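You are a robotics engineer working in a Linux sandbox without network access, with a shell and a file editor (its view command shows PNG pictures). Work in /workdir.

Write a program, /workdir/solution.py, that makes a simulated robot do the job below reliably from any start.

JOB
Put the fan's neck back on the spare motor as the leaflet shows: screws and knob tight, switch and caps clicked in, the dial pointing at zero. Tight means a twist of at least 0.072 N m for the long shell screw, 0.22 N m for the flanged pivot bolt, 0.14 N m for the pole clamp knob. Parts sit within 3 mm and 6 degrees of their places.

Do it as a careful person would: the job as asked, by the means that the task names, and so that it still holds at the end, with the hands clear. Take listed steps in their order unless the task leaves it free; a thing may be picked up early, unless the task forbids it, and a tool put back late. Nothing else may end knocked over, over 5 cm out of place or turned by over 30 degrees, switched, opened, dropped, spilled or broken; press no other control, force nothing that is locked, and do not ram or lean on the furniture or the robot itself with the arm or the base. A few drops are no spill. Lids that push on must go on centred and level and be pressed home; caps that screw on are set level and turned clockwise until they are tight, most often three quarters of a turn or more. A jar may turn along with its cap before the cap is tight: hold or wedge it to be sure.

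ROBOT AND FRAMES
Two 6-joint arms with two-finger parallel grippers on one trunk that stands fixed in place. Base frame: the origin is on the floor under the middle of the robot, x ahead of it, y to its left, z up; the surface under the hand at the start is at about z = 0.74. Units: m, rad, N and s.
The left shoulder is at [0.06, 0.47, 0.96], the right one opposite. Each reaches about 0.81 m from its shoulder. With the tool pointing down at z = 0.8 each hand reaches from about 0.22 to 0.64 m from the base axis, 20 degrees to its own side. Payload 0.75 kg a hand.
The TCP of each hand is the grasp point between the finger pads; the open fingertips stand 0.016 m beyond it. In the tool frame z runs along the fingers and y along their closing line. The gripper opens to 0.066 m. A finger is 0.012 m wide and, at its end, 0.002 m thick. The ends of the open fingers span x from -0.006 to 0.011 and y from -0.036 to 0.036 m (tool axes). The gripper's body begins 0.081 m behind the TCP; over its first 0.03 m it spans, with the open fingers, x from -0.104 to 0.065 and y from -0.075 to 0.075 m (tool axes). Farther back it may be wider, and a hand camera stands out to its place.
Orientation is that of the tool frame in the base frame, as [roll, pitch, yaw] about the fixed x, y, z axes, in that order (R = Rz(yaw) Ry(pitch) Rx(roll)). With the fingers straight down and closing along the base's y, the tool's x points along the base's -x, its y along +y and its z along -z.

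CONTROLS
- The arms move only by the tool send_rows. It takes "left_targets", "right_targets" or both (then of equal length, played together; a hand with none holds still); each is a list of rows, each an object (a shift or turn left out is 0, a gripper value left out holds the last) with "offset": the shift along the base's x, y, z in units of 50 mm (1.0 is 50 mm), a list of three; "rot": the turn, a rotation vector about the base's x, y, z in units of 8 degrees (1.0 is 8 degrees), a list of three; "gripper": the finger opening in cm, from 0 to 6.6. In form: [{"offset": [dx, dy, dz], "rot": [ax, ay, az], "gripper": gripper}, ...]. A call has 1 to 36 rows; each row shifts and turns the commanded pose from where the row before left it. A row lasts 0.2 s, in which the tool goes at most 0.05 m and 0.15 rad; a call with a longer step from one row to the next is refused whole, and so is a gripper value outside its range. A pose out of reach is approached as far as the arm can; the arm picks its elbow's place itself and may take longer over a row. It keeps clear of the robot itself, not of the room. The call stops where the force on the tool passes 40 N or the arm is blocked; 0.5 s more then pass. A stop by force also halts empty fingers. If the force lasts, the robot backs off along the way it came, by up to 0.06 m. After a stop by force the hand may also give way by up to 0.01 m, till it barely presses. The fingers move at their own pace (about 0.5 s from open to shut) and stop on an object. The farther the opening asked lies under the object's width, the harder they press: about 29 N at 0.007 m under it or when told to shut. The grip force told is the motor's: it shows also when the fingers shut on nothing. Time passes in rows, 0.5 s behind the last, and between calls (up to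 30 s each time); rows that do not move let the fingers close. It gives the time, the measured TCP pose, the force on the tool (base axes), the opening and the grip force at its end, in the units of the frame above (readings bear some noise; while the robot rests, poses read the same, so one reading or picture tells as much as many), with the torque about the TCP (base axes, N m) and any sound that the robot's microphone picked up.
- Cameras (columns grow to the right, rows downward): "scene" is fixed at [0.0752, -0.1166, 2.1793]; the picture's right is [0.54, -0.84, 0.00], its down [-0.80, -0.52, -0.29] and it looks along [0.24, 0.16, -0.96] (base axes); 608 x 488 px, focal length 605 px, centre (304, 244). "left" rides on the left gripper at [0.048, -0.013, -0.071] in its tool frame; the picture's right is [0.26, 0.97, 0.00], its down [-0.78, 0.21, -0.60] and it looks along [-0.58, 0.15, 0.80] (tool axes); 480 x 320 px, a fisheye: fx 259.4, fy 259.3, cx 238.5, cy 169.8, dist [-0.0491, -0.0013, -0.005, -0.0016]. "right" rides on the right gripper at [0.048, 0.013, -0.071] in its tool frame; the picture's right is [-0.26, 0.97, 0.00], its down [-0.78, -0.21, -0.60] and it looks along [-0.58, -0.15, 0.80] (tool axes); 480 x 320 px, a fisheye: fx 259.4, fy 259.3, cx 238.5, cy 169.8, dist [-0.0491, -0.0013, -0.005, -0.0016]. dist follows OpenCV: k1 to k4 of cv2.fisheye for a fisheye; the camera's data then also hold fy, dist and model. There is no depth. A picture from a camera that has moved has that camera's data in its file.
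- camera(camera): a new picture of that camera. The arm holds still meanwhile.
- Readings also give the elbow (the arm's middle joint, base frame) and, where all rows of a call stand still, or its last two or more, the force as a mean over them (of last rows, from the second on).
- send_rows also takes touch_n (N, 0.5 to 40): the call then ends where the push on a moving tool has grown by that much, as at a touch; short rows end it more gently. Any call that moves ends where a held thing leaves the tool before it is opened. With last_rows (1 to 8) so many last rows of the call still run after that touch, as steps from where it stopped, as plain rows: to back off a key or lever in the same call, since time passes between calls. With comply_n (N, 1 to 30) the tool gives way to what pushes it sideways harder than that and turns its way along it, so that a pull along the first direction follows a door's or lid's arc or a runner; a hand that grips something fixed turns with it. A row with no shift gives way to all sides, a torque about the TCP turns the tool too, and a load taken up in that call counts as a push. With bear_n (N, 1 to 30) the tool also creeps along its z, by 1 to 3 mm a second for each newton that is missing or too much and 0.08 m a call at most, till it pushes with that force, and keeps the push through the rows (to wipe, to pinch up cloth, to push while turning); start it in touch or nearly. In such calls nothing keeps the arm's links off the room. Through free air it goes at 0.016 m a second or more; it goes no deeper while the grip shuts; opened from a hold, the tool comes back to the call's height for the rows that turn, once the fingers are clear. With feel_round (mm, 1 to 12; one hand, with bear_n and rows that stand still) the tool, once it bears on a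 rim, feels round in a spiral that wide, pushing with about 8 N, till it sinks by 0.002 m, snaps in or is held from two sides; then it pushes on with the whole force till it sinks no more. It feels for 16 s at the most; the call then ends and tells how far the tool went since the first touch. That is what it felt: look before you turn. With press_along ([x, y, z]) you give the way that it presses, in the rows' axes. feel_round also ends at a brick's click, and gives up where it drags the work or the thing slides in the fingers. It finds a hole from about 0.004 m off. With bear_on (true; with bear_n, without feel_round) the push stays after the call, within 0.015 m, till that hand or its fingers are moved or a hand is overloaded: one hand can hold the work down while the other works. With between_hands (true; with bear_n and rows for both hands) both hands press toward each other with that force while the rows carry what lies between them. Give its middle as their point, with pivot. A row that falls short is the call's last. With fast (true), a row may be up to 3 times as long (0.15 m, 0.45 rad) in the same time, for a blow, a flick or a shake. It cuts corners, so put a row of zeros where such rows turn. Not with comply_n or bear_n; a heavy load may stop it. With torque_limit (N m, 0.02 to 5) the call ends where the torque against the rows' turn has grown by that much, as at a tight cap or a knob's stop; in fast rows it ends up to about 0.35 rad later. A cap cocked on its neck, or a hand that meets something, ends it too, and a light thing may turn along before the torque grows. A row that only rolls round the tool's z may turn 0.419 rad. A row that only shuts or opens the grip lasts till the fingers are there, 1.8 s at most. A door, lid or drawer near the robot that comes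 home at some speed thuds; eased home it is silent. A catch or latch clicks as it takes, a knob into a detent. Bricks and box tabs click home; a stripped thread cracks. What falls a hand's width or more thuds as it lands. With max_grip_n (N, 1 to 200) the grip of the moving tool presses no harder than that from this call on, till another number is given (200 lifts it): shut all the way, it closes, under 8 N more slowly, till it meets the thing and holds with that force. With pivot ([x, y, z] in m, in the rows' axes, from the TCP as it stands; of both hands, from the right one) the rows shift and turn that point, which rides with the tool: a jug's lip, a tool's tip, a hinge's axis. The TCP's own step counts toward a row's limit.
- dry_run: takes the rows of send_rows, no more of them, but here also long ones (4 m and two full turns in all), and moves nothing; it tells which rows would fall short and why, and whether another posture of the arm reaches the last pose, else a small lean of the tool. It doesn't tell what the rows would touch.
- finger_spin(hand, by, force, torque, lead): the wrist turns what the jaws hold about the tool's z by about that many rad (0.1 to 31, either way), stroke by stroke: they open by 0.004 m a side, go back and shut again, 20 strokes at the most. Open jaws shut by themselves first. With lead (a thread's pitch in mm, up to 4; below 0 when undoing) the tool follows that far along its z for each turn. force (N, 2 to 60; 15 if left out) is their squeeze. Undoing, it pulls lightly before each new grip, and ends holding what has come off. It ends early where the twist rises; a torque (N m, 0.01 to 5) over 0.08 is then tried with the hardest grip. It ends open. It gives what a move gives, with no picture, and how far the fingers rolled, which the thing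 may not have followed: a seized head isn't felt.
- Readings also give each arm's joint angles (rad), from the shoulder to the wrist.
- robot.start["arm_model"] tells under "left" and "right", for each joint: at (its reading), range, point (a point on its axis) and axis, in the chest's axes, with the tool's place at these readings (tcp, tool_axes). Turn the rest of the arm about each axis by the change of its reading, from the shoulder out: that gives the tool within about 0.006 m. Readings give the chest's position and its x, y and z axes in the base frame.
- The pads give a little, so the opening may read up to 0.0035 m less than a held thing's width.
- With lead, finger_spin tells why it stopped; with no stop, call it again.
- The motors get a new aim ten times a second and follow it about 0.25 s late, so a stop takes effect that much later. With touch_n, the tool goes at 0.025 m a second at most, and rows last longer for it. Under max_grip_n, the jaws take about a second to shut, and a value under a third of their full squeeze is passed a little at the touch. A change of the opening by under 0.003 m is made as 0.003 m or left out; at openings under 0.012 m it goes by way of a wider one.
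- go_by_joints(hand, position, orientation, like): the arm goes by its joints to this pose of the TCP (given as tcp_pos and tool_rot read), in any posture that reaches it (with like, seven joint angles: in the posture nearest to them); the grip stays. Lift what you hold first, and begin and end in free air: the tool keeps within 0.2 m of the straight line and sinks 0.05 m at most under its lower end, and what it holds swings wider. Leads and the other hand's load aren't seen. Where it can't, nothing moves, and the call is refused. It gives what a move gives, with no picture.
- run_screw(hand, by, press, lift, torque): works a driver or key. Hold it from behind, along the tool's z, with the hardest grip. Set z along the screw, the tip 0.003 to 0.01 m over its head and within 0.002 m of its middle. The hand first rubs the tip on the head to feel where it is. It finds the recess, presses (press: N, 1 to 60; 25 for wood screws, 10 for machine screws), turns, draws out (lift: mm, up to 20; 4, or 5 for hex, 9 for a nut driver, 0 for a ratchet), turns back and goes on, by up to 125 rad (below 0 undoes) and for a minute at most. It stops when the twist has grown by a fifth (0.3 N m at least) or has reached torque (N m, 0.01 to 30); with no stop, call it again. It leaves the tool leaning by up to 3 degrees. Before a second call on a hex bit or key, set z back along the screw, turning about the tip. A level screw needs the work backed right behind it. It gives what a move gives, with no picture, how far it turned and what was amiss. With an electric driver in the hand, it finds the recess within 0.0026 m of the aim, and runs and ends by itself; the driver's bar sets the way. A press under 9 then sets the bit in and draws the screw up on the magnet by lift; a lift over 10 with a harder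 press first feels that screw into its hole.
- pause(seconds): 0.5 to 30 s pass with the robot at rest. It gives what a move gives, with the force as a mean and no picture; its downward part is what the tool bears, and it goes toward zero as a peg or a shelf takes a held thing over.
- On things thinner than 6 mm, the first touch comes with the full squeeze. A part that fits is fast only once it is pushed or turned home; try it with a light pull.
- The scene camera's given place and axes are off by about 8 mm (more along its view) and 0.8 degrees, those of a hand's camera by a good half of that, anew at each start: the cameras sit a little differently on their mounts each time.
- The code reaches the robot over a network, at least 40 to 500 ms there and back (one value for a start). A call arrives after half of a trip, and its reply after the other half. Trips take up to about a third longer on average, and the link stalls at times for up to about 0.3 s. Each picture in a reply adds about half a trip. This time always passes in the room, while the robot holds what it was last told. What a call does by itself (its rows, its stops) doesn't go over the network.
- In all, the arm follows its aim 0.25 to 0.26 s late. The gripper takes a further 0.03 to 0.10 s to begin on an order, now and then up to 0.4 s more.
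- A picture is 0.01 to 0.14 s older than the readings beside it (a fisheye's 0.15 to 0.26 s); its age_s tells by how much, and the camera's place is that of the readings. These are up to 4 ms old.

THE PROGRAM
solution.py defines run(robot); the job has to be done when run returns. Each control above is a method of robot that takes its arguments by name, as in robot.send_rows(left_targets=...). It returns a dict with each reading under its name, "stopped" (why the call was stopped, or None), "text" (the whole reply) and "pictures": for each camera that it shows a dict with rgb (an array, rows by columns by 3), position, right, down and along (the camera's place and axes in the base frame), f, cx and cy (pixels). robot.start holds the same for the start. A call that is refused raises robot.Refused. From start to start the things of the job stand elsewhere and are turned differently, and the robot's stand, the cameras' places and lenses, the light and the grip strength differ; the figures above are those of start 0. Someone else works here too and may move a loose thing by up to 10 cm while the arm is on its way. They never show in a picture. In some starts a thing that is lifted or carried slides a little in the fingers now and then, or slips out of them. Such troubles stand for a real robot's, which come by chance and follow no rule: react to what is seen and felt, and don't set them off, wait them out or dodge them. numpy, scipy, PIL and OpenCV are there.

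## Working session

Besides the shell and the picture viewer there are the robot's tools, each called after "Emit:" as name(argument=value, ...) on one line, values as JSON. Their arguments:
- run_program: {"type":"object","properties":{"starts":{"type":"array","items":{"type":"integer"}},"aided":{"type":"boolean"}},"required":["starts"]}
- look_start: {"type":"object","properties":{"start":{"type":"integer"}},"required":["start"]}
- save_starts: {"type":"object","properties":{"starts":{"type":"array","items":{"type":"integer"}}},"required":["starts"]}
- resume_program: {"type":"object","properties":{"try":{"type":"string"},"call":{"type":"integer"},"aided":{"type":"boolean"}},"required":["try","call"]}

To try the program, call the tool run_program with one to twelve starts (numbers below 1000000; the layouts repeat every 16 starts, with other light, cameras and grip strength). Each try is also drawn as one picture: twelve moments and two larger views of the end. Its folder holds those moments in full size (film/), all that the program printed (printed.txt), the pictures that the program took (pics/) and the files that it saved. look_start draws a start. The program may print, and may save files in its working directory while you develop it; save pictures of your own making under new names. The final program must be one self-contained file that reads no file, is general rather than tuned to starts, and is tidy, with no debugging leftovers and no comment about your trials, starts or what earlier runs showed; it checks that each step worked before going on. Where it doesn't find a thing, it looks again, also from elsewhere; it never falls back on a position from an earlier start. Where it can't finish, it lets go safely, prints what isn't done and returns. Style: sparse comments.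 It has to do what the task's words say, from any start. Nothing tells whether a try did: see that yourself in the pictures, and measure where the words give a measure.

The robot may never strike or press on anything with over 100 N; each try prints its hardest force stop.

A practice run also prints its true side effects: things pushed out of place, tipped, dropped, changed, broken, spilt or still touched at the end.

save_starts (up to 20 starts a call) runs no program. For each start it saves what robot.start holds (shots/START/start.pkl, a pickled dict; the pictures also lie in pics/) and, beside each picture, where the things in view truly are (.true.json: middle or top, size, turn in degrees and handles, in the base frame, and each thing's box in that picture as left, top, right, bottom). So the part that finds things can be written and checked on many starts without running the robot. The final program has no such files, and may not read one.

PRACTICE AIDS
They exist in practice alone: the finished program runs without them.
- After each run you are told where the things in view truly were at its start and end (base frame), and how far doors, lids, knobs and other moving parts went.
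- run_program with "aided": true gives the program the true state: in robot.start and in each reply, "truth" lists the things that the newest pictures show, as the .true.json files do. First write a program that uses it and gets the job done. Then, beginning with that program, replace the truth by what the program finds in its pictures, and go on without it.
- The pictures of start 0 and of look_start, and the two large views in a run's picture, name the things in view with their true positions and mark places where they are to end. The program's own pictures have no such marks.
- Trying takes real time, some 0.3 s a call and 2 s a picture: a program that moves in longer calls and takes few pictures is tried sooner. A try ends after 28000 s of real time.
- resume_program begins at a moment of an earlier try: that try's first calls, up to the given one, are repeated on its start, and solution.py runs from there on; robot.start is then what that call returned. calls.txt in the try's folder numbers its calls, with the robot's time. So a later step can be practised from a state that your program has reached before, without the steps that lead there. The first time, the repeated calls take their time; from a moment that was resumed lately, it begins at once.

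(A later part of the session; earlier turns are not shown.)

```bash
cd /workdir; cat src/j_job.py src/g_hands.py
```

```text
# ---------------------------------------------------------------- the job

PUSH = 32
TIGHTENED_AFTER = dict(screw2=("screw1", "screw2"), bolt=("bolt",))


def washer_shows(T, picture):
    """Whether a picture shows the red washer where the flange of a bolt at T would cover it."""
    X = apply(inv(picture.T) @ T, np.vstack([circle(radius, 25.3)[:, :3] for radius in (6, 7.5, 9)]))
    red, green, _ = cv2.remap(picture.rgb, picture.project(X)[None].astype("f4"), None, cv2.INTER_LINEAR)[0].T
    return np.mean((red > 1.6 * green) & ~picture.hidden(X, [])) > 0.08


class Job(Driving):
    def insert(self, arm, key, goal):
        """Sets the held part into its seat, feeling round for it where it doesn't go in; tells whether it did."""
        part, seat = arm.held, SEATS[key]
        spin = max(part.turns, key=lambda spin: np.trace(inv(goal) @ self.seat_of(key) @ spin))
        self.go(arm, self.hover(arm, goal @ inv(arm.grasp), arm.width, seat.entry - seat.drop + 18 * MM))
        arm.clicked = False
        for tries in range(12):
            self.check_seat(arm, key)
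            aside = 3 * peck(tries + 1) if seat.blind else peck(part.misses)
            goal = self.placing(arm, pose(aside + EZ * seat.drop) @ self.seat_of(key) @ spin[None], seat.lead)
            if goal is None:
                break
            T, lead = lifted(goal, -seat.drop) @ inv(arm.grasp), apply(arm.grasp, seat.lead)
            self.come_down(arm, lifted(T, seat.entry), 4 * MM, lead)
            note("picture", arm)
            arm.dip(lifted(T, seat.entry - 2.5 * MM), lead, 2)
            self.sink(arm, arm.height(T, lead) - (seat.drop or -1.5 * MM), lead)
            note("inserted", arm, T, lead)
            if arm.clicked or arm.height(T, lead) < seat.inside:
                if seat.push:
                    self.press(arm, PUSH, lead)
                    note("inserted", arm, T, lead)
                if seat.shallow and not arm.clicked:
                    break
                self.withdraw(arm)
                part.T, part.wound = self.seat_of(key) @ spin, 0
                return True
            part.misses += 1
            arm.glide(lifted(T, seat.entry + (8 + 6 * part.slender) * MM))
        arm.glide(self.hover(arm, arm.tool, arm.width, 10 * MM))
        return False

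    def press_home(self, key):
        """Presses on a part's top with the fingertips; tells whether it clicked."""
        height, opening = SEATS[key].push
        arm, T = self.stance(apply(self.seat_of(key), EZ * height))
        self.go(arm, self.hover(arm, T, opening), opening)
        self.come_down(arm, T, 8 * MM, TIP, within=1 * MM)
        arm.clicked = False
        self.sink(arm, 10 * MM, TIP)
        self.press(arm, PUSH, TIP)
        note("inserted", arm, T, TIP)
        self.withdraw(arm)
        return arm.clicked

    def paleness(self, part, T, pictures):
        """How much blue light the pixels of a part at T show, beside the palest ones in their pictures."""
        shares = []
        for picture in pictures:
            C = inv(picture.T) @ T
            rays = unit(apply(C, stencil(part)[0]))
            X = rays * np.minimum(part.shape.hit(inv(C)[:3, 3], rays @ C[:3, :3]), 1)[:, None]
            uv, blue = picture.project(X), picture.rgb[..., 2]
            u, v = uv[picture.inside(uv) & ~picture.hidden(X, self.things(part))].round().astype(int).T
            shares += list(blue[v, u] / np.percentile(blue, 98))
        return np.median(shares) if len(shares) > 8 else 0

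    def recognise(self, part, T, pictures, mm, degrees):
        """A fit about a pose. An empty seat may have a part's outline, so it counts for nothing where a dark part would look pale."""
        fit = Fit(part.shape, T, part.doubt(T, mm, degrees), pictures, self.things(part), (3, 2, 1))
        if part.colour in (BLACK, RED, BROWN) and self.paleness(part, fit.T, pictures) > 0.45:
            fit.score = 0.0
        return fit

    def astray(self, part, T, pictures, guesses):
        """The best fit of a part that may be off a pose; the more guesses, the farther off it is sought."""
        middle, size = apply(T, part.shape.middle), part.shape.radius / 12
        starts = [T, *(pose(size * (d[:3] * [1, 1, 0.5] + EZ)) @ about(middle, d[3:] * 10 * DEG) @ T for d in DRAWS[1:guesses])]
        return max((self.recognise(part, start, pictures, 3, 6) for start in starts), key=lambda fit: fit.score * fit.count ** 0.3)

    def seated(self, arm, key):
        """Looks whether a part sits in its place, in doubt from other sides too; if not, its pose is what the pictures show."""
        part, seat, pictures = self.parts[key], SEATS[key], [self.look(arm)]
        T = lifted(part.T, seat.thread.proud(part.wound) if seat.thread else 0)
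        for again, least in ((True, 0.3), (False, 0.2)):
            home = self.recognise(part, T, pictures, (0.6, 0.6, 0.6 + 2 * bool(seat.thread)), 1)
            astray = self.astray(part, T, pictures, 1 if again or seat.thread else 24)
            note("refine", part, pictures, home)
            note("refine", part, pictures, astray)
            near = norm(apply(astray.T - T, part.shape.middle)) < 2.5 * MM and angle(astray.T[:3, 2], T[:3, 2]) < 5
            good = home.score > max(least, 0.75 * astray.score) or near and astray.score > least
            good = good and not (key == "bolt" and washer_shows(home.T, pictures[0]))
            if good or not again:
                part.T = home.T if good else astray.T if astray.score > 0.18 else None
                part.sure = astray.score > 0.35 and (part.shape.radius > 28 * MM or not part.fumbles)
                return good
            pictures += self.tour(part.over(T, 15 * MM)[None], np.ones(1), 2, 0.12)

    def confirm(self, arm, key):
        self.parts[key].fitted = self.seated(arm, key) and (not SEATS[key].push or self.press_home(key))
        return self.parts[key].fitted

    def seats(self, key):
        return lifted(self.seat_of(key), SEATS[key].drop) @ self.parts[key].turns

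    def advance(self, key):
        """Moves a part one leg toward its seat; tells whether it is in there now."""
        part, seat = self.parts[key], SEATS[key]
        if part.fitted:
            return True
        if part.T is None:
            self.regain(part)
        if any(arm.held is self.driver for arm in self.arms) or self.hampered(part):
            self.clear_block()
        take, stops = self.route(part, self.seats(key))
        note("route", part, take, stops)
        if not np.isfinite(take.cost):
            return self.make_room(key)
        self.take(part, take)
        goal = None if stops else self.placing(take.arm, self.seats(key), seat.lead)
        if goal is None or not self.insert(take.arm, key, goal):
            self.set_down(take.arm, stops or self.stops(part, self.seats(key), self.things()))
            if goal is not None and part.deceptive:
                self.regain(part)
            return False
        part.fitted, part.presses = take.arm.clicked, part.presses + bool(seat.push)
        return part.fitted or part.presses > 3 or self.confirm(take.arm, key)

    def move_aside(self, key, obstacles=()):
        part = self.parts[key]
        take = self.snatch(part, self.things(part))
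        note("route", part, take, True)
        if not np.isfinite(take.cost):
            return self.make_room(key)
        things = [*self.things(), *obstacles]
        self.take(part, take)
        poses, there, _ = self.stops(part, part.T[None], things, (0.3, 0.38, -0.25))
        self.set_down(take.arm, (poses, there, 3 * (poses[:, 0, 2, 2] != part.stays[0][2, 2])))
        return True

    def make_room(self, key):
        """Moves the loose part aside that lies nearest to one which can't be taken."""
        part = self.parts[key]
        gaps = {k: self.distance(apply(part.T, part.points), [(p.shape, p.T)]).min() for k, p in self.parts.items()
                if p is not part and p.T is not None and not p.fitted and k not in SCREW_HOLES}
        for other in sorted(gaps, key=gaps.get):
            if gaps[other] < FAR and np.isfinite(self.snatch(self.parts[other], self.things(self.parts[other])).cost):
                self.persist(other, self.move_aside)
                return False
        raise Trouble(f"there is no way to take the {part.name}")

    def clear_cradle(self):
        """Moves the parts aside that the shells would come to stand over."""
        lower = self.seat_of("lower")
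        shells = [(self.parts["lower"].shape, lower), (self.parts["upper"].shape, lower @ SEATS["upper"].T)]
        fixed = self.things(*self.parts.values())
        for key, part in self.parts.items():
            if part.T is None or part.fitted or key in ("lower", *SCREW_HOLES):
                continue
            if self.distance(apply(part.T, part.points), shells, 0.13).min() < 0.12:
                later = self.snatch(part, fixed + shells[:1 + (SEATS[key].base != "lower")], 4)
                if later.cost > self.snatch(part, fixed, 4).cost + 2:
                    self.persist(key, functools.partial(self.move_aside, obstacles=shells))

    def standing_driver(self):
        return self.wobble, self.bench.T @ DRIVER_HOLE

    def hampered(self, part):
        """Whether the right hand could take a loose part much more easily with the screwdriver out of its block."""
        if part.T is None or part.fitted or norm((part.T - self.standing_driver()[1])[:2, 3]) > 0.25:
            return False
        things = self.things(part, self.driver)
        cost = self.snatch(part, [*things, self.standing_driver()], 4, self.arms).cost
        note("hampered", part.name, float(cost))
        return cost > 4 and cost > self.snatch(part, things, 6, self.arms[1:]).cost + 2.5

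    def clear_block(self):
        """Fetches the parts from behind the screwdriver while the left hand holds that aside, and then puts it back."""
        def hold_aside(_):
            arm = self.wield_driver()
            self.hold_out(arm, arm.true(self.parked(arm)))
            return True

        for key in [key for key, part in self.parts.items() if self.hampered(part)]:
            self.persist(None, hold_aside)
            self.persist(key, functools.partial(self.move_aside, obstacles=[self.standing_driver()]))
        self.persist(None, lambda _: self.stow_driver())

    def free_hand(self, arm, seats):
        """Sets down what a hand still holds after a mishap, unless it may have caught hold of something else; tells whether it did."""
        self.unsnag(arm)
        if arm.held is not None:
            arm.grip(0)
            alone = self.distance(apply(arm.tool, TIP), self.things()) > 12 * MM
            if arm.width > EMPTY and (alone or abs(arm.width - arm.span) < 2.5 * MM):
                arm.glide(self.hover(arm, arm.tool, arm.width, 10 * MM))
                self.check_grasp(arm, self.look(arm))
                self.set_down(arm, self.stops(arm.held, seats, self.things()))
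                return True
        self.withdraw(arm)
        return False

    def retrieve_driver(self):
        """Finds the dropped screwdriver and stands it in its block again."""
        driver, homes = self.driver, self.bench.T @ DRIVER_HOLE @ self.driver.turns
        for arm in self.arms:
            if arm.held is not None or arm is self.busy:
                self.free_hand(arm, homes)
        self.regain(driver)
        for _ in range(5):
            if angle(driver.T[:3, 2], EZ) < 15:
                self.dropped = False
                return
            take, stops = self.route(driver, homes)
            note("route", driver, take, stops)
            if np.isfinite(take.cost):
                self.take(driver, take)
                goal = None if stops else self.placing(take.arm, homes, EZ * COLLAR)
                if goal is None:
                    self.set_down(take.arm, stops or self.stops(driver, homes, self.things()))
                else:
                    self.sheathe_driver(take.arm, driver.facing(homes[0], goal))
        raise Trouble("the screwdriver has dropped")

    def recover(self, key):
        """Frees the hands after a mishap, and finds the part again if the step was about one."""
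        part, arm = self.parts.get(key), self.busy
        holders = [arm for arm in self.arms if arm.held is self.driver]
        self.dropped |= bool(holders) and all(arm.width < EMPTY for arm in holders)
        if self.dropped:
            return self.retrieve_driver()
        if holders == [arm]:
            return self.leave_in_block(arm) if arm is self.arms[1] and self.in_hole(arm, arm.tool, 18 * MM) else arm.rise(12 * MM)
        if not all(map(self.is_parked, holders)):
            return
        if self.free_hand(arm, key and self.seats(key)) or part is None or part.fitted:
            return
        part.sure, seat = False, self.seat_of(key)
        if part.T is not None and norm(apply(part.T - seat, part.shape.middle)[:2]) < max(8 * MM, part.shape.radius / 3):
            part.T = max(seat @ part.turns, key=lambda T: np.trace(inv(T) @ part.T))
            self.confirm(arm, key)
        if not (part.fitted or part.sure):
            self.regain(part)

    def persist(self, key, step):
        """Repeats a step till it tells that it is done, recovering from mishaps between."""
        mishaps, troubled = [], False
        note("key", key)
        for _ in range(20):
            try:
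                if troubled:
                    self.recover(key)
                troubled = False
                if step(key):
                    return
            except (Trouble, self.robot.Refused) as trouble:
                note("TROUBLE", trouble)
                mishaps.append(str(trouble))
                troubled = True
                if len(mishaps) > 9 or mishaps.count(mishaps[-1]) > 4:
                    break
        raise Trouble(mishaps[-1] if mishaps else f"the {self.parts[key].name} doesn't go into its place")

    def mount(self, key):
        return self.advance(key) and (not SEATS[key].thread or self.twirl(key))

    def fit_part(self, key):
        if key == "lower":
            self.clear_cradle()
        self.persist(key, self.mount)
        if not self.parts[key].fitted:
            raise Trouble(f"the {self.parts[key].name} sits in its place but doesn't click")
        for fastener in TIGHTENED_AFTER.get(key, ()):
            note("snapshot", "drive_" + fastener)
            self.persist(fastener, self.drive)

    def clear_hands(self):
        """Puts away whatever the hands hold, and takes them clear of the work."""
        with contextlib.suppress(Trouble, self.robot.Refused):
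            if all(arm.held in (None, self.driver) for arm in self.arms):
                self.stow_driver()
        for arm in sorted(self.arms, key=lambda arm: arm is not self.busy):
            self.busy = arm
            with contextlib.suppress(Trouble, self.robot.Refused):
                if arm.held is not None:
                    self.set_down(arm, self.stops(arm.held, arm.held.T[None], self.things()))
< truncated lines 293-335 >
..., takes parts and sets them down."""

    def parked(self, arm):
        return arm.nominal_joints(pose([0.3, arm.shoulder[1], TABLE + 0.27]) @ DOWN)

    def go(self, arm, T, opening=None):
        for other in self.arms:
            if other is not arm and other.held is None:
                self.park(other)
        q = arm.joints(T)
        if not arm.allows(q):
            raise Trouble("that lies out of reach")
        self.travel(arm, q, opening)

    def is_parked(self, arm):
        return np.abs(arm.q - self.parked(arm))[:3].max() < 0.1

    def park(self, arm):
        if not self.is_parked(arm):
            self.travel(arm, np.r_[self.parked(arm)[:5], np.clip(arm.q[5], -0.5, 0.5)])

    def sight_bench(self, picture):
        arm = picture.arm
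        arm.place(picture)
        search = WIDE_SEARCH if len(arm.sightings) < 10 else {}
        return arm.learn(picture, self.bench.T, arm.compare(picture, self.bench.shape, self.bench.T, self.things(self.bench), **search))

    def look(self, arm):
        picture = arm.picture()
        if arm.held is not None:
            picture.blockers.append((arm.held.shape, inv(arm.eye(None)) @ arm.grasp))
        self.sight_bench(picture)
        return picture

    def refine(self, part, pictures, mm, degrees, blurs=(2, 1)):
        fit = Fit(part.shape, part.T, part.doubt(part.T, mm, degrees, rolled=10), pictures, self.things(part), blurs)
        note("refine", part, pictures, fit)
        if fit.count > 20 and fit.score > 0.25:
            part.T = fit.T
        return fit

    def check_grasp(self, arm, picture, *guesses):
        """Measures how the held part sits in the fingers. It may have slid there, a big part farther than a small one."""
        def fitted(grasp, blurs, mm, degrees):
            return Fit(part.shape, tool @ grasp, part.doubt(grasp, mm, degrees, PAD), [picture], self.things(), blurs)

        def merit(fit):
            between_pads = part.shape.distance(apply(inv(fit.T) @ tool, pads)).min(1).max() < 1.5 * MM
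            return (fit.score - 0.1) * min(fit.count, 1.2 * usual) ** 0.5 * between_pads

        part, tool, slide = arm.held, arm.true(picture.q), min(arm.width / (10 * MM), 2.5)
        pads = np.array([HAND[:18:2, :3] + EY * side * arm.width / 2 for side in (1, -1)])
        picture.blockers.pop()
        fit = fitted(arm.grasp, (2, 1), (0.3 * slide + 0.1, 0.25, 0.3 * slide + 0.1), (1.2, 2.5, 1.5))
        usual = max(fit.count, 40)
        far = [shift(z=z * slide) @ about(PAD, EY * a * DEG) @ arm.grasp for z, a in ((-2.4, 0), (2.4, 0), (4.8, 0), (0, -18), (0, 18))]
        for grasps, odds in () if part.slender else (((arm.grasp, *guesses), 1.2), (far, 1.4)):
            slid = max((fitted(grasp, (3, 2, 1), (slide - 0.3, 0.3, slide - 0.3), (1.7 * slide, 10, 2.5)) for grasp in grasps), key=merit)
            if merit(slid) > odds * merit(fit) + 0.5:
                fit = slid
        note("grasp", part, [picture], fit, tool @ arm.grasp)
        if fit.count > 15 and fit.score > 0.2:
            arm.grasp = inv(tool) @ fit.T
        elif arm.width < EMPTY:
            raise Trouble(f"the {part.name} isn't in the fingers")
        picture.blockers.append((part.shape, inv(arm.eye(None)) @ arm.grasp))

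    def check_screw(self, arm):
        """Measures how a held screw hangs, from either side of where the hand is, since the hole below would pass for its tip."""
        part, here, pictures = arm.held, arm.tool, []
        for side in (1, -1):
            arm.glide(here @ shift(y=13 * side), rest=1)
            pictures.append(self.look(arm))
        pitches, yaws = (a.ravel() * DEG for a in np.meshgrid(np.arange(-40, 40.1, 0.5), np.arange(-4, 4.1, 0.4)))
        grasps = pose(PAD) @ spun(0, yaws) @ spun(1, pitches) @ pose(-PAD) @ arm.grasp
        merits = sum(shank_merits(picture, inv(arm.eye(None)) @ grasps) for picture in pictures)
        grasp = grasps[(merits - 2 * np.log1p((pitches / (5 * DEG)) ** 2)).argmax()]
        riding = [copy.copy(picture) for picture in pictures]
        for picture in riding:
            picture.T, picture.blockers = arm.eye(arm.q), picture.blockers[:2]
        fit = Fit(part.shape, arm.tool @ grasp, part.doubt(grasp, 0.3, (0.5, 0.7, 1.5), PAD), riding, [], (), (2, 1.5))
        note("grasp", part, riding, fit, arm.tool @ arm.grasp, "merit %.0f" % merits.max())
        arm.grasp = inv(arm.tool) @ fit.T
        return pictures

    def seat_of(self, key):
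        seat = SEATS[key]
        return self.parts.get(seat.base, self.bench).T @ seat.T

    def check_seat(self, arm, key):
        """Measures afresh what the hand holds and the shell that bears a part's seat."""
        if arm.held is not None and arm.held.slender:
            pictures = self.check_screw(arm)
        else:
            pictures = [self.look(arm)]
            if arm.held is not None:
                self.check_grasp(arm, *pictures)
        if SEATS[key].base:
            shell, level = self.parts[SEATS[key].base], self.seat_of(SEATS[key].base)
            shell.T = level @ exp(log(inv(level) @ shell.T) * [1, 1, 0.5, 0.5, 0.5, 1])
            self.refine(shell, pictures, (0.4, 0.7, 0.2), 0.3)
        return pictures

    def hover(self, arm, T, opening, least=25 * MM):
        """The lowest pose over T from which the hand can travel; where straight up lies out of reach, the shoulder alone lifts it."""
        heights = least + np.arange(0, 60, 5) * MM
        q = arm.joints(np.array([lifted(T, height) for height in heights]))
        q = np.where(arm.allows(q)[:, None], q, arm.joints(T) - np.outer(heights / REACH, np.eye(6)[1]))
        above = arm.true(q[self.clearance(arm, q, opening, self.things(), arm.load, 18 * MM).argmax()])
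        return above if apply(T, PAD)[2] > TABLE + 62 * MM or self.in_hole(arm, T) else self.aslant(arm, T, opening, above)

    def in_hole(self, arm, T, depth=3 * MM):
        return arm.held is not None and self.distance(apply(T, arm.load), [(self.bench.shape, self.bench.T)]).min() < -depth

    def aslant(self, arm, T, opening, above):
        """Where something overhangs the way from T to a pose above and on upward, the end of a better way."""
        def spare(end):
            q = arm.joints(np.array([between(T, end, share) for share in np.linspace(0, 1, 21)]))
            reached, q = arm.allows(q[-1]), np.vstack([q, q[-1] + np.linspace(0.02, 0.12, 6)[:, None] * RISE])
            return self.clearance(arm, q, opening, self.things(), arm.load, 18 * MM) - (arm.stretch(q) > REACH) - ~reached

        def worth(end):
            room = spare(end)
            return np.minimum(room - 5 * MM, 0).sum() + room[20:].min() / 2 - norm((end - T)[:3, 3]) / 30

        room = spare(above)
        if (room > np.minimum(np.maximum.accumulate(room), np.repeat([4, 10], [21, 6]) * MM) - 1 * MM).all():
            return above
        ways = itertools.product((30, 45, 65), (25, 45, 70), range(0, 360, 30))
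        return max([above, *(pose(turn(EZ, yaw)[:3, :3] @ [aside, 0, up] * MM) @ T for up, aside, yaw in ways)], key=worth)

    def stance(self, point, tip=TIP, hover=30 * MM, arms=None, roll=0.0):
        """The arm and the pose with which a tip of the tool reaches a point most upright."""
        aslant = pose(R=rot(np.cross(unit(tip + EZ * self.busy.links[2]), EZ))) @ pose(-tip)
        for lean in np.arange(0, 30, 0.5):
            for arm in sorted(arms or self.arms, key=lambda arm: norm(point - arm.shoulder)):
                T = pose(point) @ turn(EZ, heading(point - arm.shoulder)) @ turn(EY, -lean) @ DOWN @ spun(2, roll) @ aslant
                if arm.stretch(arm.joints(lifted(T, hover))) < REACH - 3 * MM:
                    return arm, T
        raise Trouble("that lies out of reach")

    def roomiest(self, arm, T, least, most, things, enough=2 * MM):
        """The widest opening for which the fingers have room."""
        openings = np.minimum(np.linspace(most, least, 7), WIDEST)
        return openings[self.clearance(arm, np.tile(arm.joints(T), (7, 1)), openings, things, enough=enough).round(4).argmax()]

    def come_down(self, arm, T, above, point=PAD, opening=None, within=0.45 * MM):
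        """Stops a height over T, from where a dip takes a point of the tool to its place."""
        q = arm.joints(T)
        before = arm.true(q + np.eye(6)[1] * above / arm.jacobian(q, point)[2, 1])
        if arm.height(before) > 12 * MM:
            arm.glide(lifted(before, 8 * MM), 12 * MM, opening=opening)
        if opening is not None or norm(apply(before - arm.tool, point)) > 2.5 * MM:
            arm.glide(before, 3 * MM, opening=opening)
        arm.settle(T, point, within)
        note("settled", arm, T, point)

    def edge_in(self, arm, T, opening, things):
        """Where the way down to T is narrow, goes most of it in small, exact steps."""
        way = np.array([between(arm.tool, T, share) for share in np.linspace(0, 1, 4 + int(arm.height(T) / (6 * MM)))])[1:-2]
        narrow = self.clearance(arm, arm.joints(way), opening, things) < 2 * MM
        for step in way[max(narrow.argmax() - 1, 0):] if narrow.any() else ():
            arm.glide(step, 12 * MM, opening=opening)
            arm.trim(step)
            note("gripped", arm, step, PAD)
            if arm.height(step) > 4 * MM:
                raise Trouble("something is in the hand's way")

    def take(self, part, take):
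        """Measures a loose part from close by and picks it up."""
        arm, before, width = take.arm, part.T, part.widths[take.grip]
        above = self.hover(arm, lifted(take.tool, 10 * MM), min(take.opening + 4 * MM, WIDEST), 20 * MM)
        self.go(arm, above, self.roomiest(arm, above, take.opening, WIDEST, self.things(), 15 * MM))
        if self.refine(part, [self.look(arm)], (1.5, 1.5, 0.5), (0.7, 0.7, 3)).score < 0.19:
            raise Trouble(f"the {part.name} isn't where it was")
        T = part.T @ inv(before) @ take.tool
        if 4 < part.fold < ROUND or not arm.allows(arm.joints(T)):
            T = pose(apply(T, PAD) - apply(take.tool, PAD)) @ take.tool
        opening = self.roomiest(arm, T, take.opening - 2 * MM, take.opening + 9 * MM, self.things(part))
        part.fumbles.append(T)
        self.edge_in(arm, T, opening, self.things(part))
        self.come_down(arm, T, 5 * MM, opening=opening, within=0.7 * MM)
        arm.dip(T)
        arm.grip(0)
        note("gripped", arm, T, PAD)
        if arm.width < 0.5 * width - 4 * MM or arm.width > take.opening:
            raise Trouble(f"the {part.name} isn't in the fingers")
        lying = inv(arm.tool) @ part.T
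        grip = max(part.turns @ part.grips[take.grip], key=lambda grip: np.trace(lying @ grip))
        arm.held, arm.grasp, arm.span = part, pose((apply(lying @ grip, PAD) - PAD) * [1, 0, 1]) @ inv(grip), arm.width
        if self.in_hole(arm, arm.tool):
            arm.draw_out(18 * MM, 3 * MM)
        arm.glide(self.hover(arm, lifted(T, arm.height(T)), width, 30 * MM - arm.height(T)), 10 * MM, rest=1)
        self.check_grasp(arm, self.look(arm), lying)
        part.fumbles.clear()

    def placing(self, arm, poses, lead, costs=0, leans=(2, 4, 6)):
        """The handiest of some poses for the held part, or None. At need it leans about its point `lead`, as if turned in the fingers."""
        for lean, rise in ((0, 1), (0, 4), *((lean, 4) for lean in leans)):
            tools = np.concatenate([poses @ inv(arm.grasp) @ about(apply(arm.grasp, lead), EY * way * lean * DEG) for way in (1, -1)])
            cost = self.effort(arm, lifted(tools, rise * MM), arm.width + 4 * MM, self.things(), 35).reshape(2, -1) + costs
            if np.isfinite(cost).any():
                return tools[(cost.ravel() + 0.05 * np.abs(arm.joints(tools)[:, 5] - arm.q[5])).argmin()] @ arm.grasp
        return None

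    def sink(self, arm, depth, point=PAD, pace=4 * MM):
        """Lowers the tool straight by a depth, or till it bears."""
        T = lifted(arm.tool, -depth)
        for _ in range(20):
            left = arm.height(T)
            if left < 4 * MM or arm.bears():
                break
            arm.glide(lifted(T, max(left - pace, 2 * MM)), 2 * MM, free=False)
            note("sink", arm, T, PAD)
        return arm.dip(T, point, 2)

    def press(self, arm, force, point):
        """Bears straight down through a point of the tool till a click or a force, then eases off."""
        aim = arm.aim
        with contextlib.suppress(Trouble):
            for _ in range(8):
                missing = force - arm.force[2]
                if missing < 1.5 or arm.clicked:
                    break
                arm.play([arm.aim - arm.jacobian(arm.q, point)[2] * min(0.8 * missing, 10) / STIFFNESS])
                note("press", arm, arm.tool, PAD)
            arm.play([aim])

    def unsnag(self, arm):
        """Moves a hand that keeps being stopped at one place a little aside, to where it has the most room."""
        if sum(norm(place - arm.tool[:3, 3]) < 15 * MM for place in arm.snags) > 1:
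            poses = np.array([shift(x, y) @ arm.tool for x, y in self.random.normal(0, 8, (16, 2))])
            q = arm.joints(poses)
            arm.glide(poses[(self.clearance(arm, q, arm.width, self.things()) - ~arm.allows(q)).argmax()], 3 * MM)

    def withdraw(self, arm):
        """Stops bearing, opens the jaws a little, lifts them clear and opens them as far as there is room."""
        if arm.bears():
            arm.nudge(np.zeros(6), relax=True)
        T, things = arm.tool, self.things()
        if arm.held is not None:
            arm.held.T, arm.held = T @ arm.grasp, None
        with contextlib.suppress(Trouble):
            arm.grip(self.roomiest(arm, T, arm.width + 6 * MM, arm.width + 14 * MM, things))
        above = self.hover(arm, T, WIDEST, 25 * MM)
        arm.glide(above, 8 * MM)
        arm.grip(self.roomiest(arm, above, arm.width, WIDEST, self.things(), 10 * MM))

    def set_down(self, arm, stops):
        """Sets the held part down at the best of the stops, and makes sure of how it lies."""
        part, (poses, _, remaining) = arm.held, stops
        costs = np.repeat(np.minimum(remaining, 30), part.fold)
        goal = self.placing(arm, np.concatenate(poses), part.shape.middle, costs, (4, 8, 15, 25, 40, 60))
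        T = self.stance(poses[0, 0, :3, 3], arms=[arm])[1] if goal is None else goal @ inv(arm.grasp)
        jaws = HAND[:, :3] + HAND[:, 3:4] * EY * arm.width
        T = lifted(T, TABLE - min(apply(T @ arm.grasp, part.points)[:, 2].min(), apply(T, jaws)[:, 2].min()))
        self.go(arm, self.hover(arm, T, arm.width))
        self.come_down(arm, T, 5 * MM, within=3 * MM)
        arm.dip(lifted(T, -1 * MM), ticks=2)
        self.withdraw(arm)
        part.T = part.settled(part.T, TABLE)
        if self.refine(part, [self.look(arm)], (2, 2, 0.1), (0.1, 0.1, 5)).score < 0.25:
            raise Trouble(f"the {part.name} doesn't lie as it was set down")
```

```bash
cd /workdir; cat src/i_driver.py src/e_parts.py
```

```text
# ---------------------------------------------------------------- the screwdriver

COLLAR, HANDLE, SUNK = 109 * MM, 153 * MM, 64 * MM
# The bit's thin end doesn't show in pictures; it lies that far from where it seems, in the left hand's axes.
BIT = np.array([1.7, -0.4, 0]) * MM
# How far the hand rolls to either side, bare and with the screwdriver; its own friction shows as a twist of up to IDLE_TWIST.
SWING, BIT_SWING, IDLE_TWIST = 2.65, 1.7, 0.1


class Driving(Search):
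    """The right hand fetches the screwdriver by its collar; the left one, which reaches the neck, takes it from behind."""

    meeting, collar_grip, dropped = None, None, False

    def first_free(self, arm, tools, moves, things, enough=15 * MM):
        """The first of some tool poses that leaves the hand room, also after each of some moves, or else the roomiest."""
        spare = np.full(len(tools), enough)
        for poses in (tools, *(move(tools) for move in moves)):
            q = arm.joints(poses)
            ok = arm.allows(q) & (arm.stretch(q) < REACH - 12 * MM) & (np.abs(q[:, 5]) < 2.8) & (q[:, 4] > 0.5) & (spare > 0)
            spare[~ok] = -1
            if ok.any():
                spare[ok] = np.minimum(spare[ok], self.clearance(arm, q[ok], 50 * MM, things, arm.load, enough))
        if spare.max() < 0:
            raise Trouble("there is no room to handle the screwdriver")
        return tools[spare.argmax()]

    def clasp(self, arm, T, back, point):
        """Takes the screwdriver at T, coming along the fingers."""
        driver, height = self.driver, apply(inv(self.driver.T) @ T, point)[2]
        self.go(arm, T @ pose(-back * EZ), WIDEST)
        if self.refine(driver, [self.look(arm)], (2, 2, 1), (1.5, 1.5, 5), (3, 2, 1)).score < 0.25:
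            raise Trouble("the screwdriver isn't where it was")
        T = pose(apply(driver.T, height * EZ) - apply(T, point)) @ T
        arm.glide(T, 12 * MM, opening=46 * MM)
        arm.trim(T, point)
        arm.grip(0)
        note("gripped", arm, T, point)
        if arm.width < 15 * MM:
            raise Trouble("the screwdriver isn't in the fingers")
        grasp = inv(arm.tool) @ driver.T
        arm.held, arm.grasp, arm.span = driver, pose(-apply(grasp, height * EZ) * EY) @ grasp, arm.width

    def unclasp(self, arm, back):
        arm.grip(46 * MM)
        self.driver.T, arm.held = arm.tool @ arm.grasp, None
        poses = np.array([arm.tool @ pose(-share * back * EZ) for share in (1, 0.85, 0.7, 0.55)])
        arm.glide(poses[arm.allows(arm.joints(poses)).argmax()], 12 * MM)

    def leave_in_block(self, arm):
        self.unclasp(arm, 55 * MM)
        self.driver.T = self.bench.T @ DRIVER_HOLE

    def hold_out(self, arm, T):
        self.go(arm, T)
        self.check_grasp(arm, self.look(arm))
        self.driver.T, self.busy = arm.tool @ arm.grasp, self.arms[arm is self.arms[0]]

    def draw_driver(self):
        """Lifts the screwdriver out of its block with the right hand."""
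        arm = self.busy = self.arms[1]
        collar = pose(apply(self.driver.T, COLLAR * EZ))
        tools = np.array([collar @ turn(EZ, yaw) @ turn(EY, -tilt) @ turn(EX, 180) @ pose(-PAD)
                          for tilt in (70, 64, 58) for yaw in (98, 90, 82, 10, 0)])
        T = self.first_free(arm, tools, (lambda T: lifted(T, 90 * MM), lambda T: T @ shift(z=-55)), self.things(self.driver), enough=8 * MM)
        self.clasp(arm, T, 55 * MM, PAD)
        T, self.collar_grip = arm.tool, inv(arm.grasp)
        arm.draw_out(SUNK - 10 * MM, 6 * MM)
        arm.glide(lifted(T, 90 * MM), free=False)
        self.check_grasp(arm, self.look(arm), inv(arm.tool) @ self.driver.T)
        if self.in_hole(arm, arm.tool):
            self.leave_in_block(arm)
            raise Trouble("the screwdriver has slid back into its block")

    def pass_left(self):
        left, right = self.arms
        self.busy = right
        held = pose(R=right.tool[:3, :3]) @ pose(-right.grasp[:3, 3])
        tools = np.array([pose([x, y, TABLE + z]) @ turn(EZ, yaw - heading(held[:3, 2])) @ held for z in (0.07, 0.09)
                          for x, y in ((0.28, 0.03), (0.24, 0.02), (0.3, 0.08), (0.22, -0.01)) for yaw in (125, 115, 135)])
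        self.hold_out(right, self.first_free(right, tools, (lambda T: T @ shift(z=-55),), self.things()))
        self.meeting = self.driver.T
        tools = self.driver.T @ self.driver.turns @ pose(HANDLE * EZ) @ DOWN
        self.clasp(left, self.first_free(left, tools, (lambda T: T @ shift(z=-85),), self.things(self.driver)), 85 * MM, TIP)
        self.unclasp(right, 55 * MM)
        self.check_grasp(left, self.look(left))

    def pass_right(self):
        left, right = self.arms
        self.busy = left
        tools = np.array([shift(-d / 3, d) @ self.meeting @ inv(left.grasp) for d in (0, 25, 50, 75, 100)])
        self.hold_out(left, self.first_free(left, tools, (lambda T: T @ shift(z=-70),), self.things()))
        self.clasp(right, self.driver.T @ self.collar_grip, 55 * MM, PAD)
        self.unclasp(left, 85 * MM)
        self.check_grasp(right, self.look(right))

    def sheathe_driver(self, arm, home):
        """Lowers the screwdriver, held by its collar, into its block."""
        self.go(arm, lifted(home @ inv(arm.grasp), 88 * MM))
        for misses in range(12):
            self.check_grasp(arm, self.look(arm))
            T, tip = pose(1.5 * peck(misses)) @ home @ inv(arm.grasp), arm.grasp[:3, 3]
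            arm.glide(lifted(T, SUNK + 3 * MM), 3 * MM)
            arm.trim(lifted(T, SUNK + 3 * MM), tip)
            note("gripped", arm, T, tip)
            self.sink(arm, arm.height(T, tip) - 2 * MM, tip, 7 * MM)
            note("inserted", arm, T, tip)
            if arm.height(T, tip) < SUNK - 20 * MM:
                return self.leave_in_block(arm)
            arm.glide(lifted(T, SUNK + 12 * MM))
        raise Trouble("the screwdriver doesn't go into its block")

    def wield_driver(self):
        left, right = self.arms
        if left.held is None:
            if right.held is None:
                self.draw_driver()
            self.pass_left()
        return left

    def stow_driver(self):
        left, right = self.arms
        if left.held is not None:
            self.pass_right()
        if right.held is not None:
            self.sheathe_driver(right, self.bench.T @ DRIVER_HOLE)
            if self.refine(self.driver, [self.look(right)], (2, 2, 1), (1.5, 1.5, 5), (3, 2, 1)).score < 0.25:
                raise Trouble("the screwdriver doesn't stand in its block")
        return True

    def wind(self, arm, point, end, torque, astray=lambda: False):
        """Rolls the hand on in small steps; tells whether it bore a torque with some to spare before the roll's end."""
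        twists, goal = [0], 1.4 * torque + IDLE_TWIST
        while arm.q[5] < end - 0.25 * (twists[-1] < 0.7 * goal) and min(twists[-2:]) < goal and not astray():
            arm.roll(np.clip(0.3 * (goal + IDLE_TWIST / 2 - max(twists[-2:])) / goal, 0.03, 0.3) if twists[-1] < goal else 0.01, point)
            twists.append(arm.twist())
        note("stroke", arm, point, np.array(twists) * 100, [arm.torque[2] * 100])
        return min(twists[-2:]) >= goal and not astray()

    def aim_bit(self, arm, key, aside):
        """Looks at the bit and the screw; returns the bit's place on the tool and the pose in which it meets the head."""
        part, pictures = self.parts[key], self.check_seat(arm, key)
        proud, tip = SEATS[key].thread.proud(part.wound), arm.grasp[:3, 3] + BIT
        part.T = lifted(self.seat_of(key), proud)
        if not SEATS[key].base:
            self.refine(part, pictures, (1, 1, 0.3), 0.1)
        return tip, self.bit_stance(arm, key, tip, aside)

    def bit_stance(self, arm, key, tip, aside=0):
        return self.stance(apply(self.parts[key].T, EZ * SEATS[key].thread.head) + aside, tip, 14 * MM, [arm], -BIT_SWING)[1]

    def press_and_turn(self, arm, key, aside):
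        """One stroke of the screwdriver; tells whether the bit sat in the recess and whether the screw is tight."""
        def astray():
            off = apply(arm.tool, tip) - apply(T, tip)
            return norm(off[:2]) > 4 * MM or off[2] < -4.5 * MM or off[2] > -0.4 * MM and arm.q[5] > begun + 1.3

        self.go(arm, lifted(self.bit_stance(arm, key, arm.grasp[:3, 3] + BIT), 12 * MM))
        for _ in range(2):
            tip, T = self.aim_bit(arm, key, aside)
            self.come_down(arm, T, 3.5 * MM, tip, within=0.5 * MM)
            arm.nudge(np.zeros(6), relax=True)
        arm.dip(lifted(T, -5.5 * MM), tip, 2)
        note("stroke", arm, tip, tip * 1e3)
        begun = arm.q[5]
        tight = self.wind(arm, tip, BIT_SWING + 0.3, SEATS[key].thread.torque, astray)
        engaged = not astray()
        self.parts[key].wound += engaged * (arm.q[5] - begun - 0.4) / (2 * np.pi)
        note("shot", arm, self.parts[key])
        self.draw_bit(arm, tip)
        return engaged, tight

    def drive(self, key):
        """Tightens a screw with the screwdriver, which is taken afresh once it has turned askew in the fingers."""
        part, thread, misses = self.parts[key], SEATS[key].thread, 0
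        part.T = lifted(self.seat_of(key), thread.proud(part.wound))
        for _ in range(14 + int(2 * max(thread.turns - part.wound, 0))):
            arm = self.wield_driver()
            if angle(arm.grasp[:3, 2], -EZ) > 7:
                self.pass_right()
                self.pass_left()
            engaged, tight = self.press_and_turn(arm, key, 1.3 * peck(misses))
            misses += not engaged
            if tight:
                self.check_seat(arm, key)
                return True
        raise Trouble(f"the {part.name} doesn't get tight")

    def draw_bit(self, arm, tip):
        """Under a twist the bit wedges in the recess and lifts the work, so it is unwound and wiggled on its way out."""
        arm.roll(-0.05 - max(arm.twist(), 0) / ROLL_STIFFNESS, tip)
        arm.nudge(np.zeros(6), relax=True)
        arm.rise(3 * MM, tip)
        note("shot", arm, self.driver)
        for by in (0.05, -0.05):
            arm.roll(by, tip)
        arm.rise(10 * MM, tip)

    def pinch_head(self, arm, T, thread, proud):
        """Shuts the fingertips on a fastener's head. They stand on its flange if it has one, which gives them the most of a low head."""
        T = lifted(T, proud if thread.flanged else proud / 2)
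        if arm.height(T, TIP) > 9 * MM or angle(arm.tool[:3, 2], T[:3, 2]) > 3:
            self.come_down(arm, T, (1 + 3 * thread.flanged) * MM, TIP, thread.opening, 1.5 * MM)
        if thread.flanged:
            arm.settle(T, TIP, 1.1 * MM)
            arm.dip(lifted(T, -2 * MM), TIP, 2)
        else:
            arm.settle(T, TIP, 1.1 * MM, 0.6 * MM + 0.1 * proud)
            arm.nudge(np.zeros(6), relax=True)
        arm.grip(0)
        note("stroke", arm, TIP)
        return arm.width > EMPTY

    def unhook(self, arm, T, thread):
        """Stirs a screw that has caught on the rim of its thread, till it sinks out of the fingers' reach."""
        for tries in range(10):
            if not self.pinch_head(arm, pose(peck(2 * tries) / 2 + EZ * (thread.proud(0) + 4 * MM)) @ T, thread, 0):
                break
            with contextlib.suppress(Trouble):
                arm.roll(SWING)
            arm.grip(thread.opening)
            arm.roll(arm.joints(T)[5] - arm.q[5])
        arm.grip(thread.opening)

    def turn_head(self, arm, part, thread):
        """One stroke of the fingers, which may slip off; tells whether a screw is about snug, or a knob tight."""
        begun, left, tight = arm.q[5], 2 * np.pi * (thread.turns - 0.2 - part.wound), False
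        with contextlib.suppress(Trouble):
            if thread.head or left > 2 * SWING:
                arm.roll(np.clip(left, 0.1, 2 * SWING))
            else:
                tight = self.wind(arm, TIP, SWING + 0.1, 1.15 * thread.torque)
        part.wound += (arm.q[5] - begun) / (2 * np.pi)
        return part.wound > thread.turns - 0.4 if thread.head else tight

    def twirl(self, key):
        """Runs a fastener in with the fingers. What they leave of a screw's turns falls to the screwdriver."""
        part, thread, empty = self.parts[key], SEATS[key].thread, 0
        note("snapshot", "turn_" + key)
        arm, T = self.stance(apply(self.seat_of(key), EZ * thread.level), hover=22 * MM, roll=-SWING)
        self.go(arm, lifted(T, 22 * MM), thread.opening)
        self.check_seat(arm, key)
        part.T = self.seat_of(key)
        T = pose(apply(part.T, EZ * thread.level) - apply(T, TIP)) @ T
        if part.slender:
            self.unhook(arm, T, thread)
        for strokes_left in range(19, -1, -1):
            felt = self.pinch_head(arm, lifted(T, -empty * MM), thread, thread.proud(part.wound))
            empty = 0 if felt else empty + 1
            done = felt and self.turn_head(arm, part, thread)
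            if done or empty > 3 or not strokes_left:
                break
            arm.grip(thread.opening)
            if thread.flanged:
                arm.rise(4 * MM, TIP)
            if felt:
                arm.roll(arm.joints(T)[5] - arm.q[5])
        arm.nudge(np.zeros(6), relax=True)
        self.withdraw(arm)
        if not (part.wound or thread.flanged and self.seated(arm, key)):
            part.T, part.fitted = None, False
            raise Trouble(f"the {part.name} isn't in its hole")
        if not (done or thread.head):
            raise Trouble(f"the {part.name} doesn't get tight")
        return True


# ---------------------------------------------------------------- the parts

ROUND = 24
# Redness and brightness beside the table's wood.
BLACK, WHITE, GREY, STEEL, RED, BROWN, ORANGE = (0, -1.8), (0, 0.9), (0, 0.4), (0, 0), (0.85, -0.9), (0.35, -0.9), (0.35, -0.3)


def hand_points():
    """Points of the shut right hand: place, the way it goes as the jaws open, and the room that it needs."""
    rows = []
    for side, z in itertools.product((1, -1), (15.6, 12, 8, 3, -3, -10, -19, -30, -41)):
        s = (15.6 - z) / 56.6
        for x, y in itertools.product(np.linspace(-3.4 - 16 * s, 8.6 + 12.4 * s, 3), (5 * s, 2 + 19 * s)):
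            rows.append((x, side * y, z, side, 0.6 + 4 * s))
    rows += [(x, side * y, -53, side, 6) for side in (1, -1) for x in (-22, 0, 23) for y in (5, 21)]
    rows += [(x, side * 15, -66, side, 12) for side in (1, -1) for x in (-12, 12)]
    rows += [(x, y, -86, 0, 15.5) for x in (-7, 7) for y in np.linspace(-65, 65, 9)]
    rows += [(x, y, z, 0, 20) for y in (-9, 9) for x, z in ((-93, -100), (-80, -116))]
    rows += [(-52, 0, -118, 0, 22), (-22, 0, -115, 0, 25), (-5, 0, -115, 0, 21), (54, 15, -80, 0, 14), (35, 8, -88, 0, 7)]
    rows += [(0, 0, z, 0, 37) for z in (-152, -178)]
    return np.array(rows) * [MM, MM, MM, 0.5, MM]


HAND = hand_points()


def pinch(z, width, x=0.0, across=(0,), dislike=0.0, askew=0):
    """Places where the pads can close on a part: frame (closing along its y), width, a cost, and how far askew will do to fetch it."""
    return [(shift(x, 0, z) @ (turn(EZ, a) if np.isscalar(a) else a), width * MM, dislike, askew) for a in across]


class Thing:
    """A shape, and T, where it is believed to be."""

    def __init__(self, shape, T=None):
        self.shape, self.T, self.sure = shape, T, False


class Part(Thing):
    """A loose part, the ways it can rest and those it may be set down in.

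    It fits again after 1 / fold of a turn about its z, and looks the same after that or after 1 / looks of a turn.
    In a deceptive one, one face may pass for another. A slender one is held so that the camera sees its tip, and needs a steady hand.
    """

    def __init__(self, name, shape, fold, colour, pinches, rests=(0,), stays=None, looks=None, deceptive=False, slender=False):
        super().__init__(shape)
        self.name, self.fold, self.colour, self.deceptive, self.slender = name, fold, colour, deceptive, slender
        self.fitted, self.wound, self.misses, self.presses, self.fumbles, self.last_seen = False, 0.0, 0, 0, [], []
        self.turns, self.alike = (spun(2, np.arange(n) * 2 * np.pi / n) for n in (fold, looks or fold))
        points = np.vstack([shape.edges(eye)[:, :3] for eye in (EX, EY, EX + EY, EX - EY)])
        self.points = points[np.unique((points / (0.13 * shape.radius)).round(), axis=0, return_index=True)[1]]
        leans = [[turn(EY, r) if np.isscalar(r) else r for r in ways] for ways in (rests, stays or rests[:1])]
        self.rests, self.stays = ([lifted(R, -(points @ R[2, :3]).min()) for R in ways] for ways in leans)
        grips = [(F @ turn(EZ, flip) @ turn(EY, tilt) @ DOWN @ pose(-PAD), *rest)
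                 for F, *rest in pinches for flip in ((0, 180) if fold % 2 or F[2, 1] or F[0, 3] else (0,)) for tilt in np.arange(-180, 180, 7.5)]
        body = HAND[:, 4] * (HAND[:, 3] == 0)
        grips = [g for g in grips if (shape.distance(apply(g[0], HAND[:, :3] + HAND[:, 3:4] * EY * (g[1] + 2 * MM))) > body).all()]
        grips = [g for g in grips if not slender or inv(g[0])[0, 3] > 6 * MM]
        self.grips, self.widths, self.dislikes, self.askews = map(np.array, zip(*grips))

    def facing(self, T, earlier):
        """Of the poses that look like T, the one that is most like an earlier one, above all in its x axis."""
        return max(T @ self.alike, key=lambda T: (T * earlier)[:3, :2].sum(0) @ (3, 1))

    def resting(self, T):
        """The rest that is nearest to a pose."""
        return max(np.concatenate([rest @ self.alike for rest in self.rests]), key=lambda rest: T[2, :3] @ rest[2, :3])

    def same_side_up(self, A, B):
        return ((self.resting(A) @ self.turns)[:, 2, :3] @ self.resting(B)[2, :3]).max() > 0.999

    def settled(self, T, floor):
        """The pose in which it comes to rest when let go at T."""
        rest = self.resting(T)
        R = T @ inv(rest)
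        rest = turn(EZ, heading([R[0, 0] + R[1, 1], R[1, 0] - R[0, 1]])) @ rest
        return pose([*(apply(T, self.shape.middle) - apply(rest, self.shape.middle))[:2], floor]) @ rest

    def over(self, T, height):
        """The point that lies a height over its top."""
        return np.r_[apply(T, self.shape.middle)[:2], apply(T, self.points)[:, 2].max() + height]

    def bite(self, tools, widths):
        """For some tool poses, how far from their tips both jaws still meet the part."""
        depths, shares = np.arange(1, 17, 1.5) * MM, np.array([[0.47, 0.4], [-0.47, -0.4]])
        tools = (inv(self.T) @ tools @ pose(TIP + PAD * EX))[:, None, None, None, :3]
        points = tools[..., 3] + tools[..., 1] * (widths[:, None, None] * shares)[..., None, None] - tools[..., 2] * depths[:, None]
        return np.where(self.shape.distance(points) < 0, depths, 0.5 * MM).max((2, 3)).min(1)

    def misgivings(self, tools):
        """A cost for tool poses like those with which taking it has failed."""
        return sum(3 * np.exp(-(((tools - T)[:, :3] / [0.5, 0.5, 0.5, 10 * MM]) ** 2).sum((1, 2))) for T in self.fumbles)

    def doubt(self, T, mm, degrees, point=None, rolled=0):
        """Covariance in the part's frame, from deviations about its middle or a point, in the axes that T is given in."""
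        A = adjoint(inv(T) @ pose(apply(T, self.shape.middle) if point is None else point))
        A[5] *= self.fold != ROUND
        return A @ spread(mm, degrees) @ A.T + spread(0, (0, 0, rolled * (4 < self.fold < ROUND)))


def make_parts():
    around, flat = np.arange(0, 180, 30), turn(EX, 90)
    screws = [Part(f"{side} shell screw", screw_shape(), ROUND, STEEL, pinch(42.5, 8.2) + pinch(42, 8.2, -2.9, dislike=2)
                   + pinch(24, 4.8, -1.2, dislike=1, askew=40), (87,), slender=True) for side in ("left", "right")]
    return dict(
        ring=Part("tilt ring", ring_shape(), ROUND, BLACK, pinch(5, 37.4) + pinch(7, 37.4, dislike=0.3)),
        lower=Part("lower shell", lower_shape(), 1, WHITE, pinch(28, 38.6, -59), (0, 180)),
        switch=Part("switch", switch_shape(), 1, BROWN, pinch(18, 27.5, across=(0, 90))
                    + pinch(14, 27.5, across=(0, 90), dislike=0.5, askew=20), (0, 90), (0, -90), looks=4, deceptive=True),
        terminal=Part("terminal block", terminal_shape(), 2, ORANGE,
                      pinch(16, 13.4, askew=40) + pinch(16, 31.4, across=(90,)), (0, flat, 90)),
        capacitor=Part("capacitor", capacitor_shape(), 2, BLACK, pinch(21, 13.6, askew=40) + pinch(21, 31.7, across=(90,)), (0, flat)),
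        sleeve=Part("pole sleeve", sleeve_shape(), ROUND, BLACK, pinch(0, 31.8, askew=40) + pinch(0, 52, 11, (flat,), 1, 10)
                    + pinch(-17, 31.8, dislike=1, askew=20) + pinch(17, 31.8, dislike=1, askew=20)
                    + pinch(-22, 7, 13.5, (90,), 3, 60) + pinch(22, 7, 13.5, (90,), 3, 60), (90, 0)),
        upper=Part("upper shell", upper_shape(), 1, WHITE, pinch(25, 14.4, -79.5, (90,))),
        screw1=screws[0],
        screw2=screws[1],
        washer=Part("washer", washer_shape(), ROUND, RED, pinch(3.6, 27.4) + pinch(5, 27.4, dislike=0.3) + pinch(6, 27.4, dislike=1)),
        bolt=Part("pivot bolt", bolt_shape(), ROUND, STEEL, pinch(25, 20.8) + pinch(11, 4.6, dislike=1, askew=50)
                  + pinch(26.5, 8, -7, (turn(EY, 19) @ flat,), dislike=2, askew=20), (71, 180), (71, 90)),
        bush=Part("cord bush", bush_shape(), ROUND, BLACK, pinch(13, 15.8), (0, 90, 180), (0, 90)),
        cap=Part("pivot cap", cap_shape(), ROUND, GREY, pinch(8, 34.6)),
        knob=Part("clamp knob", knob_shape(), 8, BLACK, pinch(22, 29.6, across=(0, 15, 30), askew=20)
                  + pinch(18.5, 29.6, across=(0, 22), dislike=1), (51, 90, 0, 180, 148), (51, 86)),
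        dial=Part("dial", dial_shape(), 1, BLACK, pinch(18, 6.4) + pinch(8, 34, across=around, dislike=4)),
    )


class Seat:
    """Where a part goes on its base part. Its point `lead` meets the rim `entry` millimetres higher, and is surely in below `inside`.

    It is let go `drop` above its place. `push` is the height of its top and the opening of the fingers that press on it.
    In a `shallow` seat a part only stays once it has clicked. One that hides its lead from the camera is fed in `blind`.
    """

    def __init__(self, base, T, entry, inside, lead=(0, 0, 0), drop=0.0, push=(), thread=None, shallow=False, blind=False):
        self.base, self.T, self.push, self.thread, self.shallow, self.blind = base, T, [v * MM for v in push], thread, shallow, blind
        self.entry, self.inside, self.lead, self.drop = entry * MM, inside * MM, np.array(lead) * MM, drop * MM


class Thread:
    """The twist that a fastener needs, its pitch and turns, the height of its recess if any, and where the fingertips hold it."""

    def __init__(self, torque, pitch, turns, head, level, width, flanged=False):
        self.torque, self.turns, self.flanged = torque, turns, flanged
        self.pitch, self.head, self.level, self.opening = np.array([pitch, head, level, width + 8.5]) * MM

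    def proud(self, wound):
        """How far it still stands out after some turns."""
        return max(self.turns - wound, 0) * self.pitch


# In the leaflet's order.
SEATS = dict(
    ring=Seat(None, shift(0, 0, 57.7), 21.5, 17),
    lower=Seat(None, shift(-71.7, 0, 46), 13, 10, (71.7, 0, 20.5)),
    switch=Seat("lower", shift(0, 0, 9.7) @ turn(EZ, -90), 5, 4.2, push=(27.7, 14)),
    terminal=Seat("lower", shift(26.5, 0, 9.7) @ turn(EZ, 90), 5, 2.5),
    capacitor=Seat("lower", shift(-26.5, 0, 9.7) @ turn(EZ, 90), 5, 2.5),
    sleeve=Seat("lower", shift(-77, 0, 29.6) @ turn(EY, 90), 16, 13, drop=5),
    upper=Seat("lower", shift(0, 0, 30), 13, 10),
    screw1=Seat("upper", shift(0, 34.8, -10.8), 40.3, 20, drop=5, thread=Thread(0.072, 0.8, 6.1, 43.9, 41.8, 8.2)),
    screw2=Seat("upper", shift(0, -34.8, -10.8), 40.3, 20, drop=5, thread=Thread(0.072, 0.8, 6.1, 43.9, 41.8, 8.2)),
    washer=Seat(None, shift(0, 0, 75.9), 3.5, 2.3),
    bolt=Seat(None, shift(0, 0, 56.3), 23, 16, drop=12, thread=Thread(0.22, 0.9, 6.5, 29.3, 25.3, 9.2, flanged=True), blind=True),
    bush=Seat("upper", shift(30.3, 0, 30.1), 6.3, 4.2, push=(17.8, 8), shallow=True),
    cap=Seat(None, shift(0, 0, 75.2), 10, 7, push=(14, 12)),
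    knob=Seat("upper", shift(-79.5, 0, 20), 11, 8, drop=5, thread=Thread(0.14, 1.1, 5, 0, 17.5, 31)),
    dial=Seat("upper", shift(0, 0, 30.5) @ turn(EZ, 90), 6.5, 6.5, push=(22.9, 0)),
)
```

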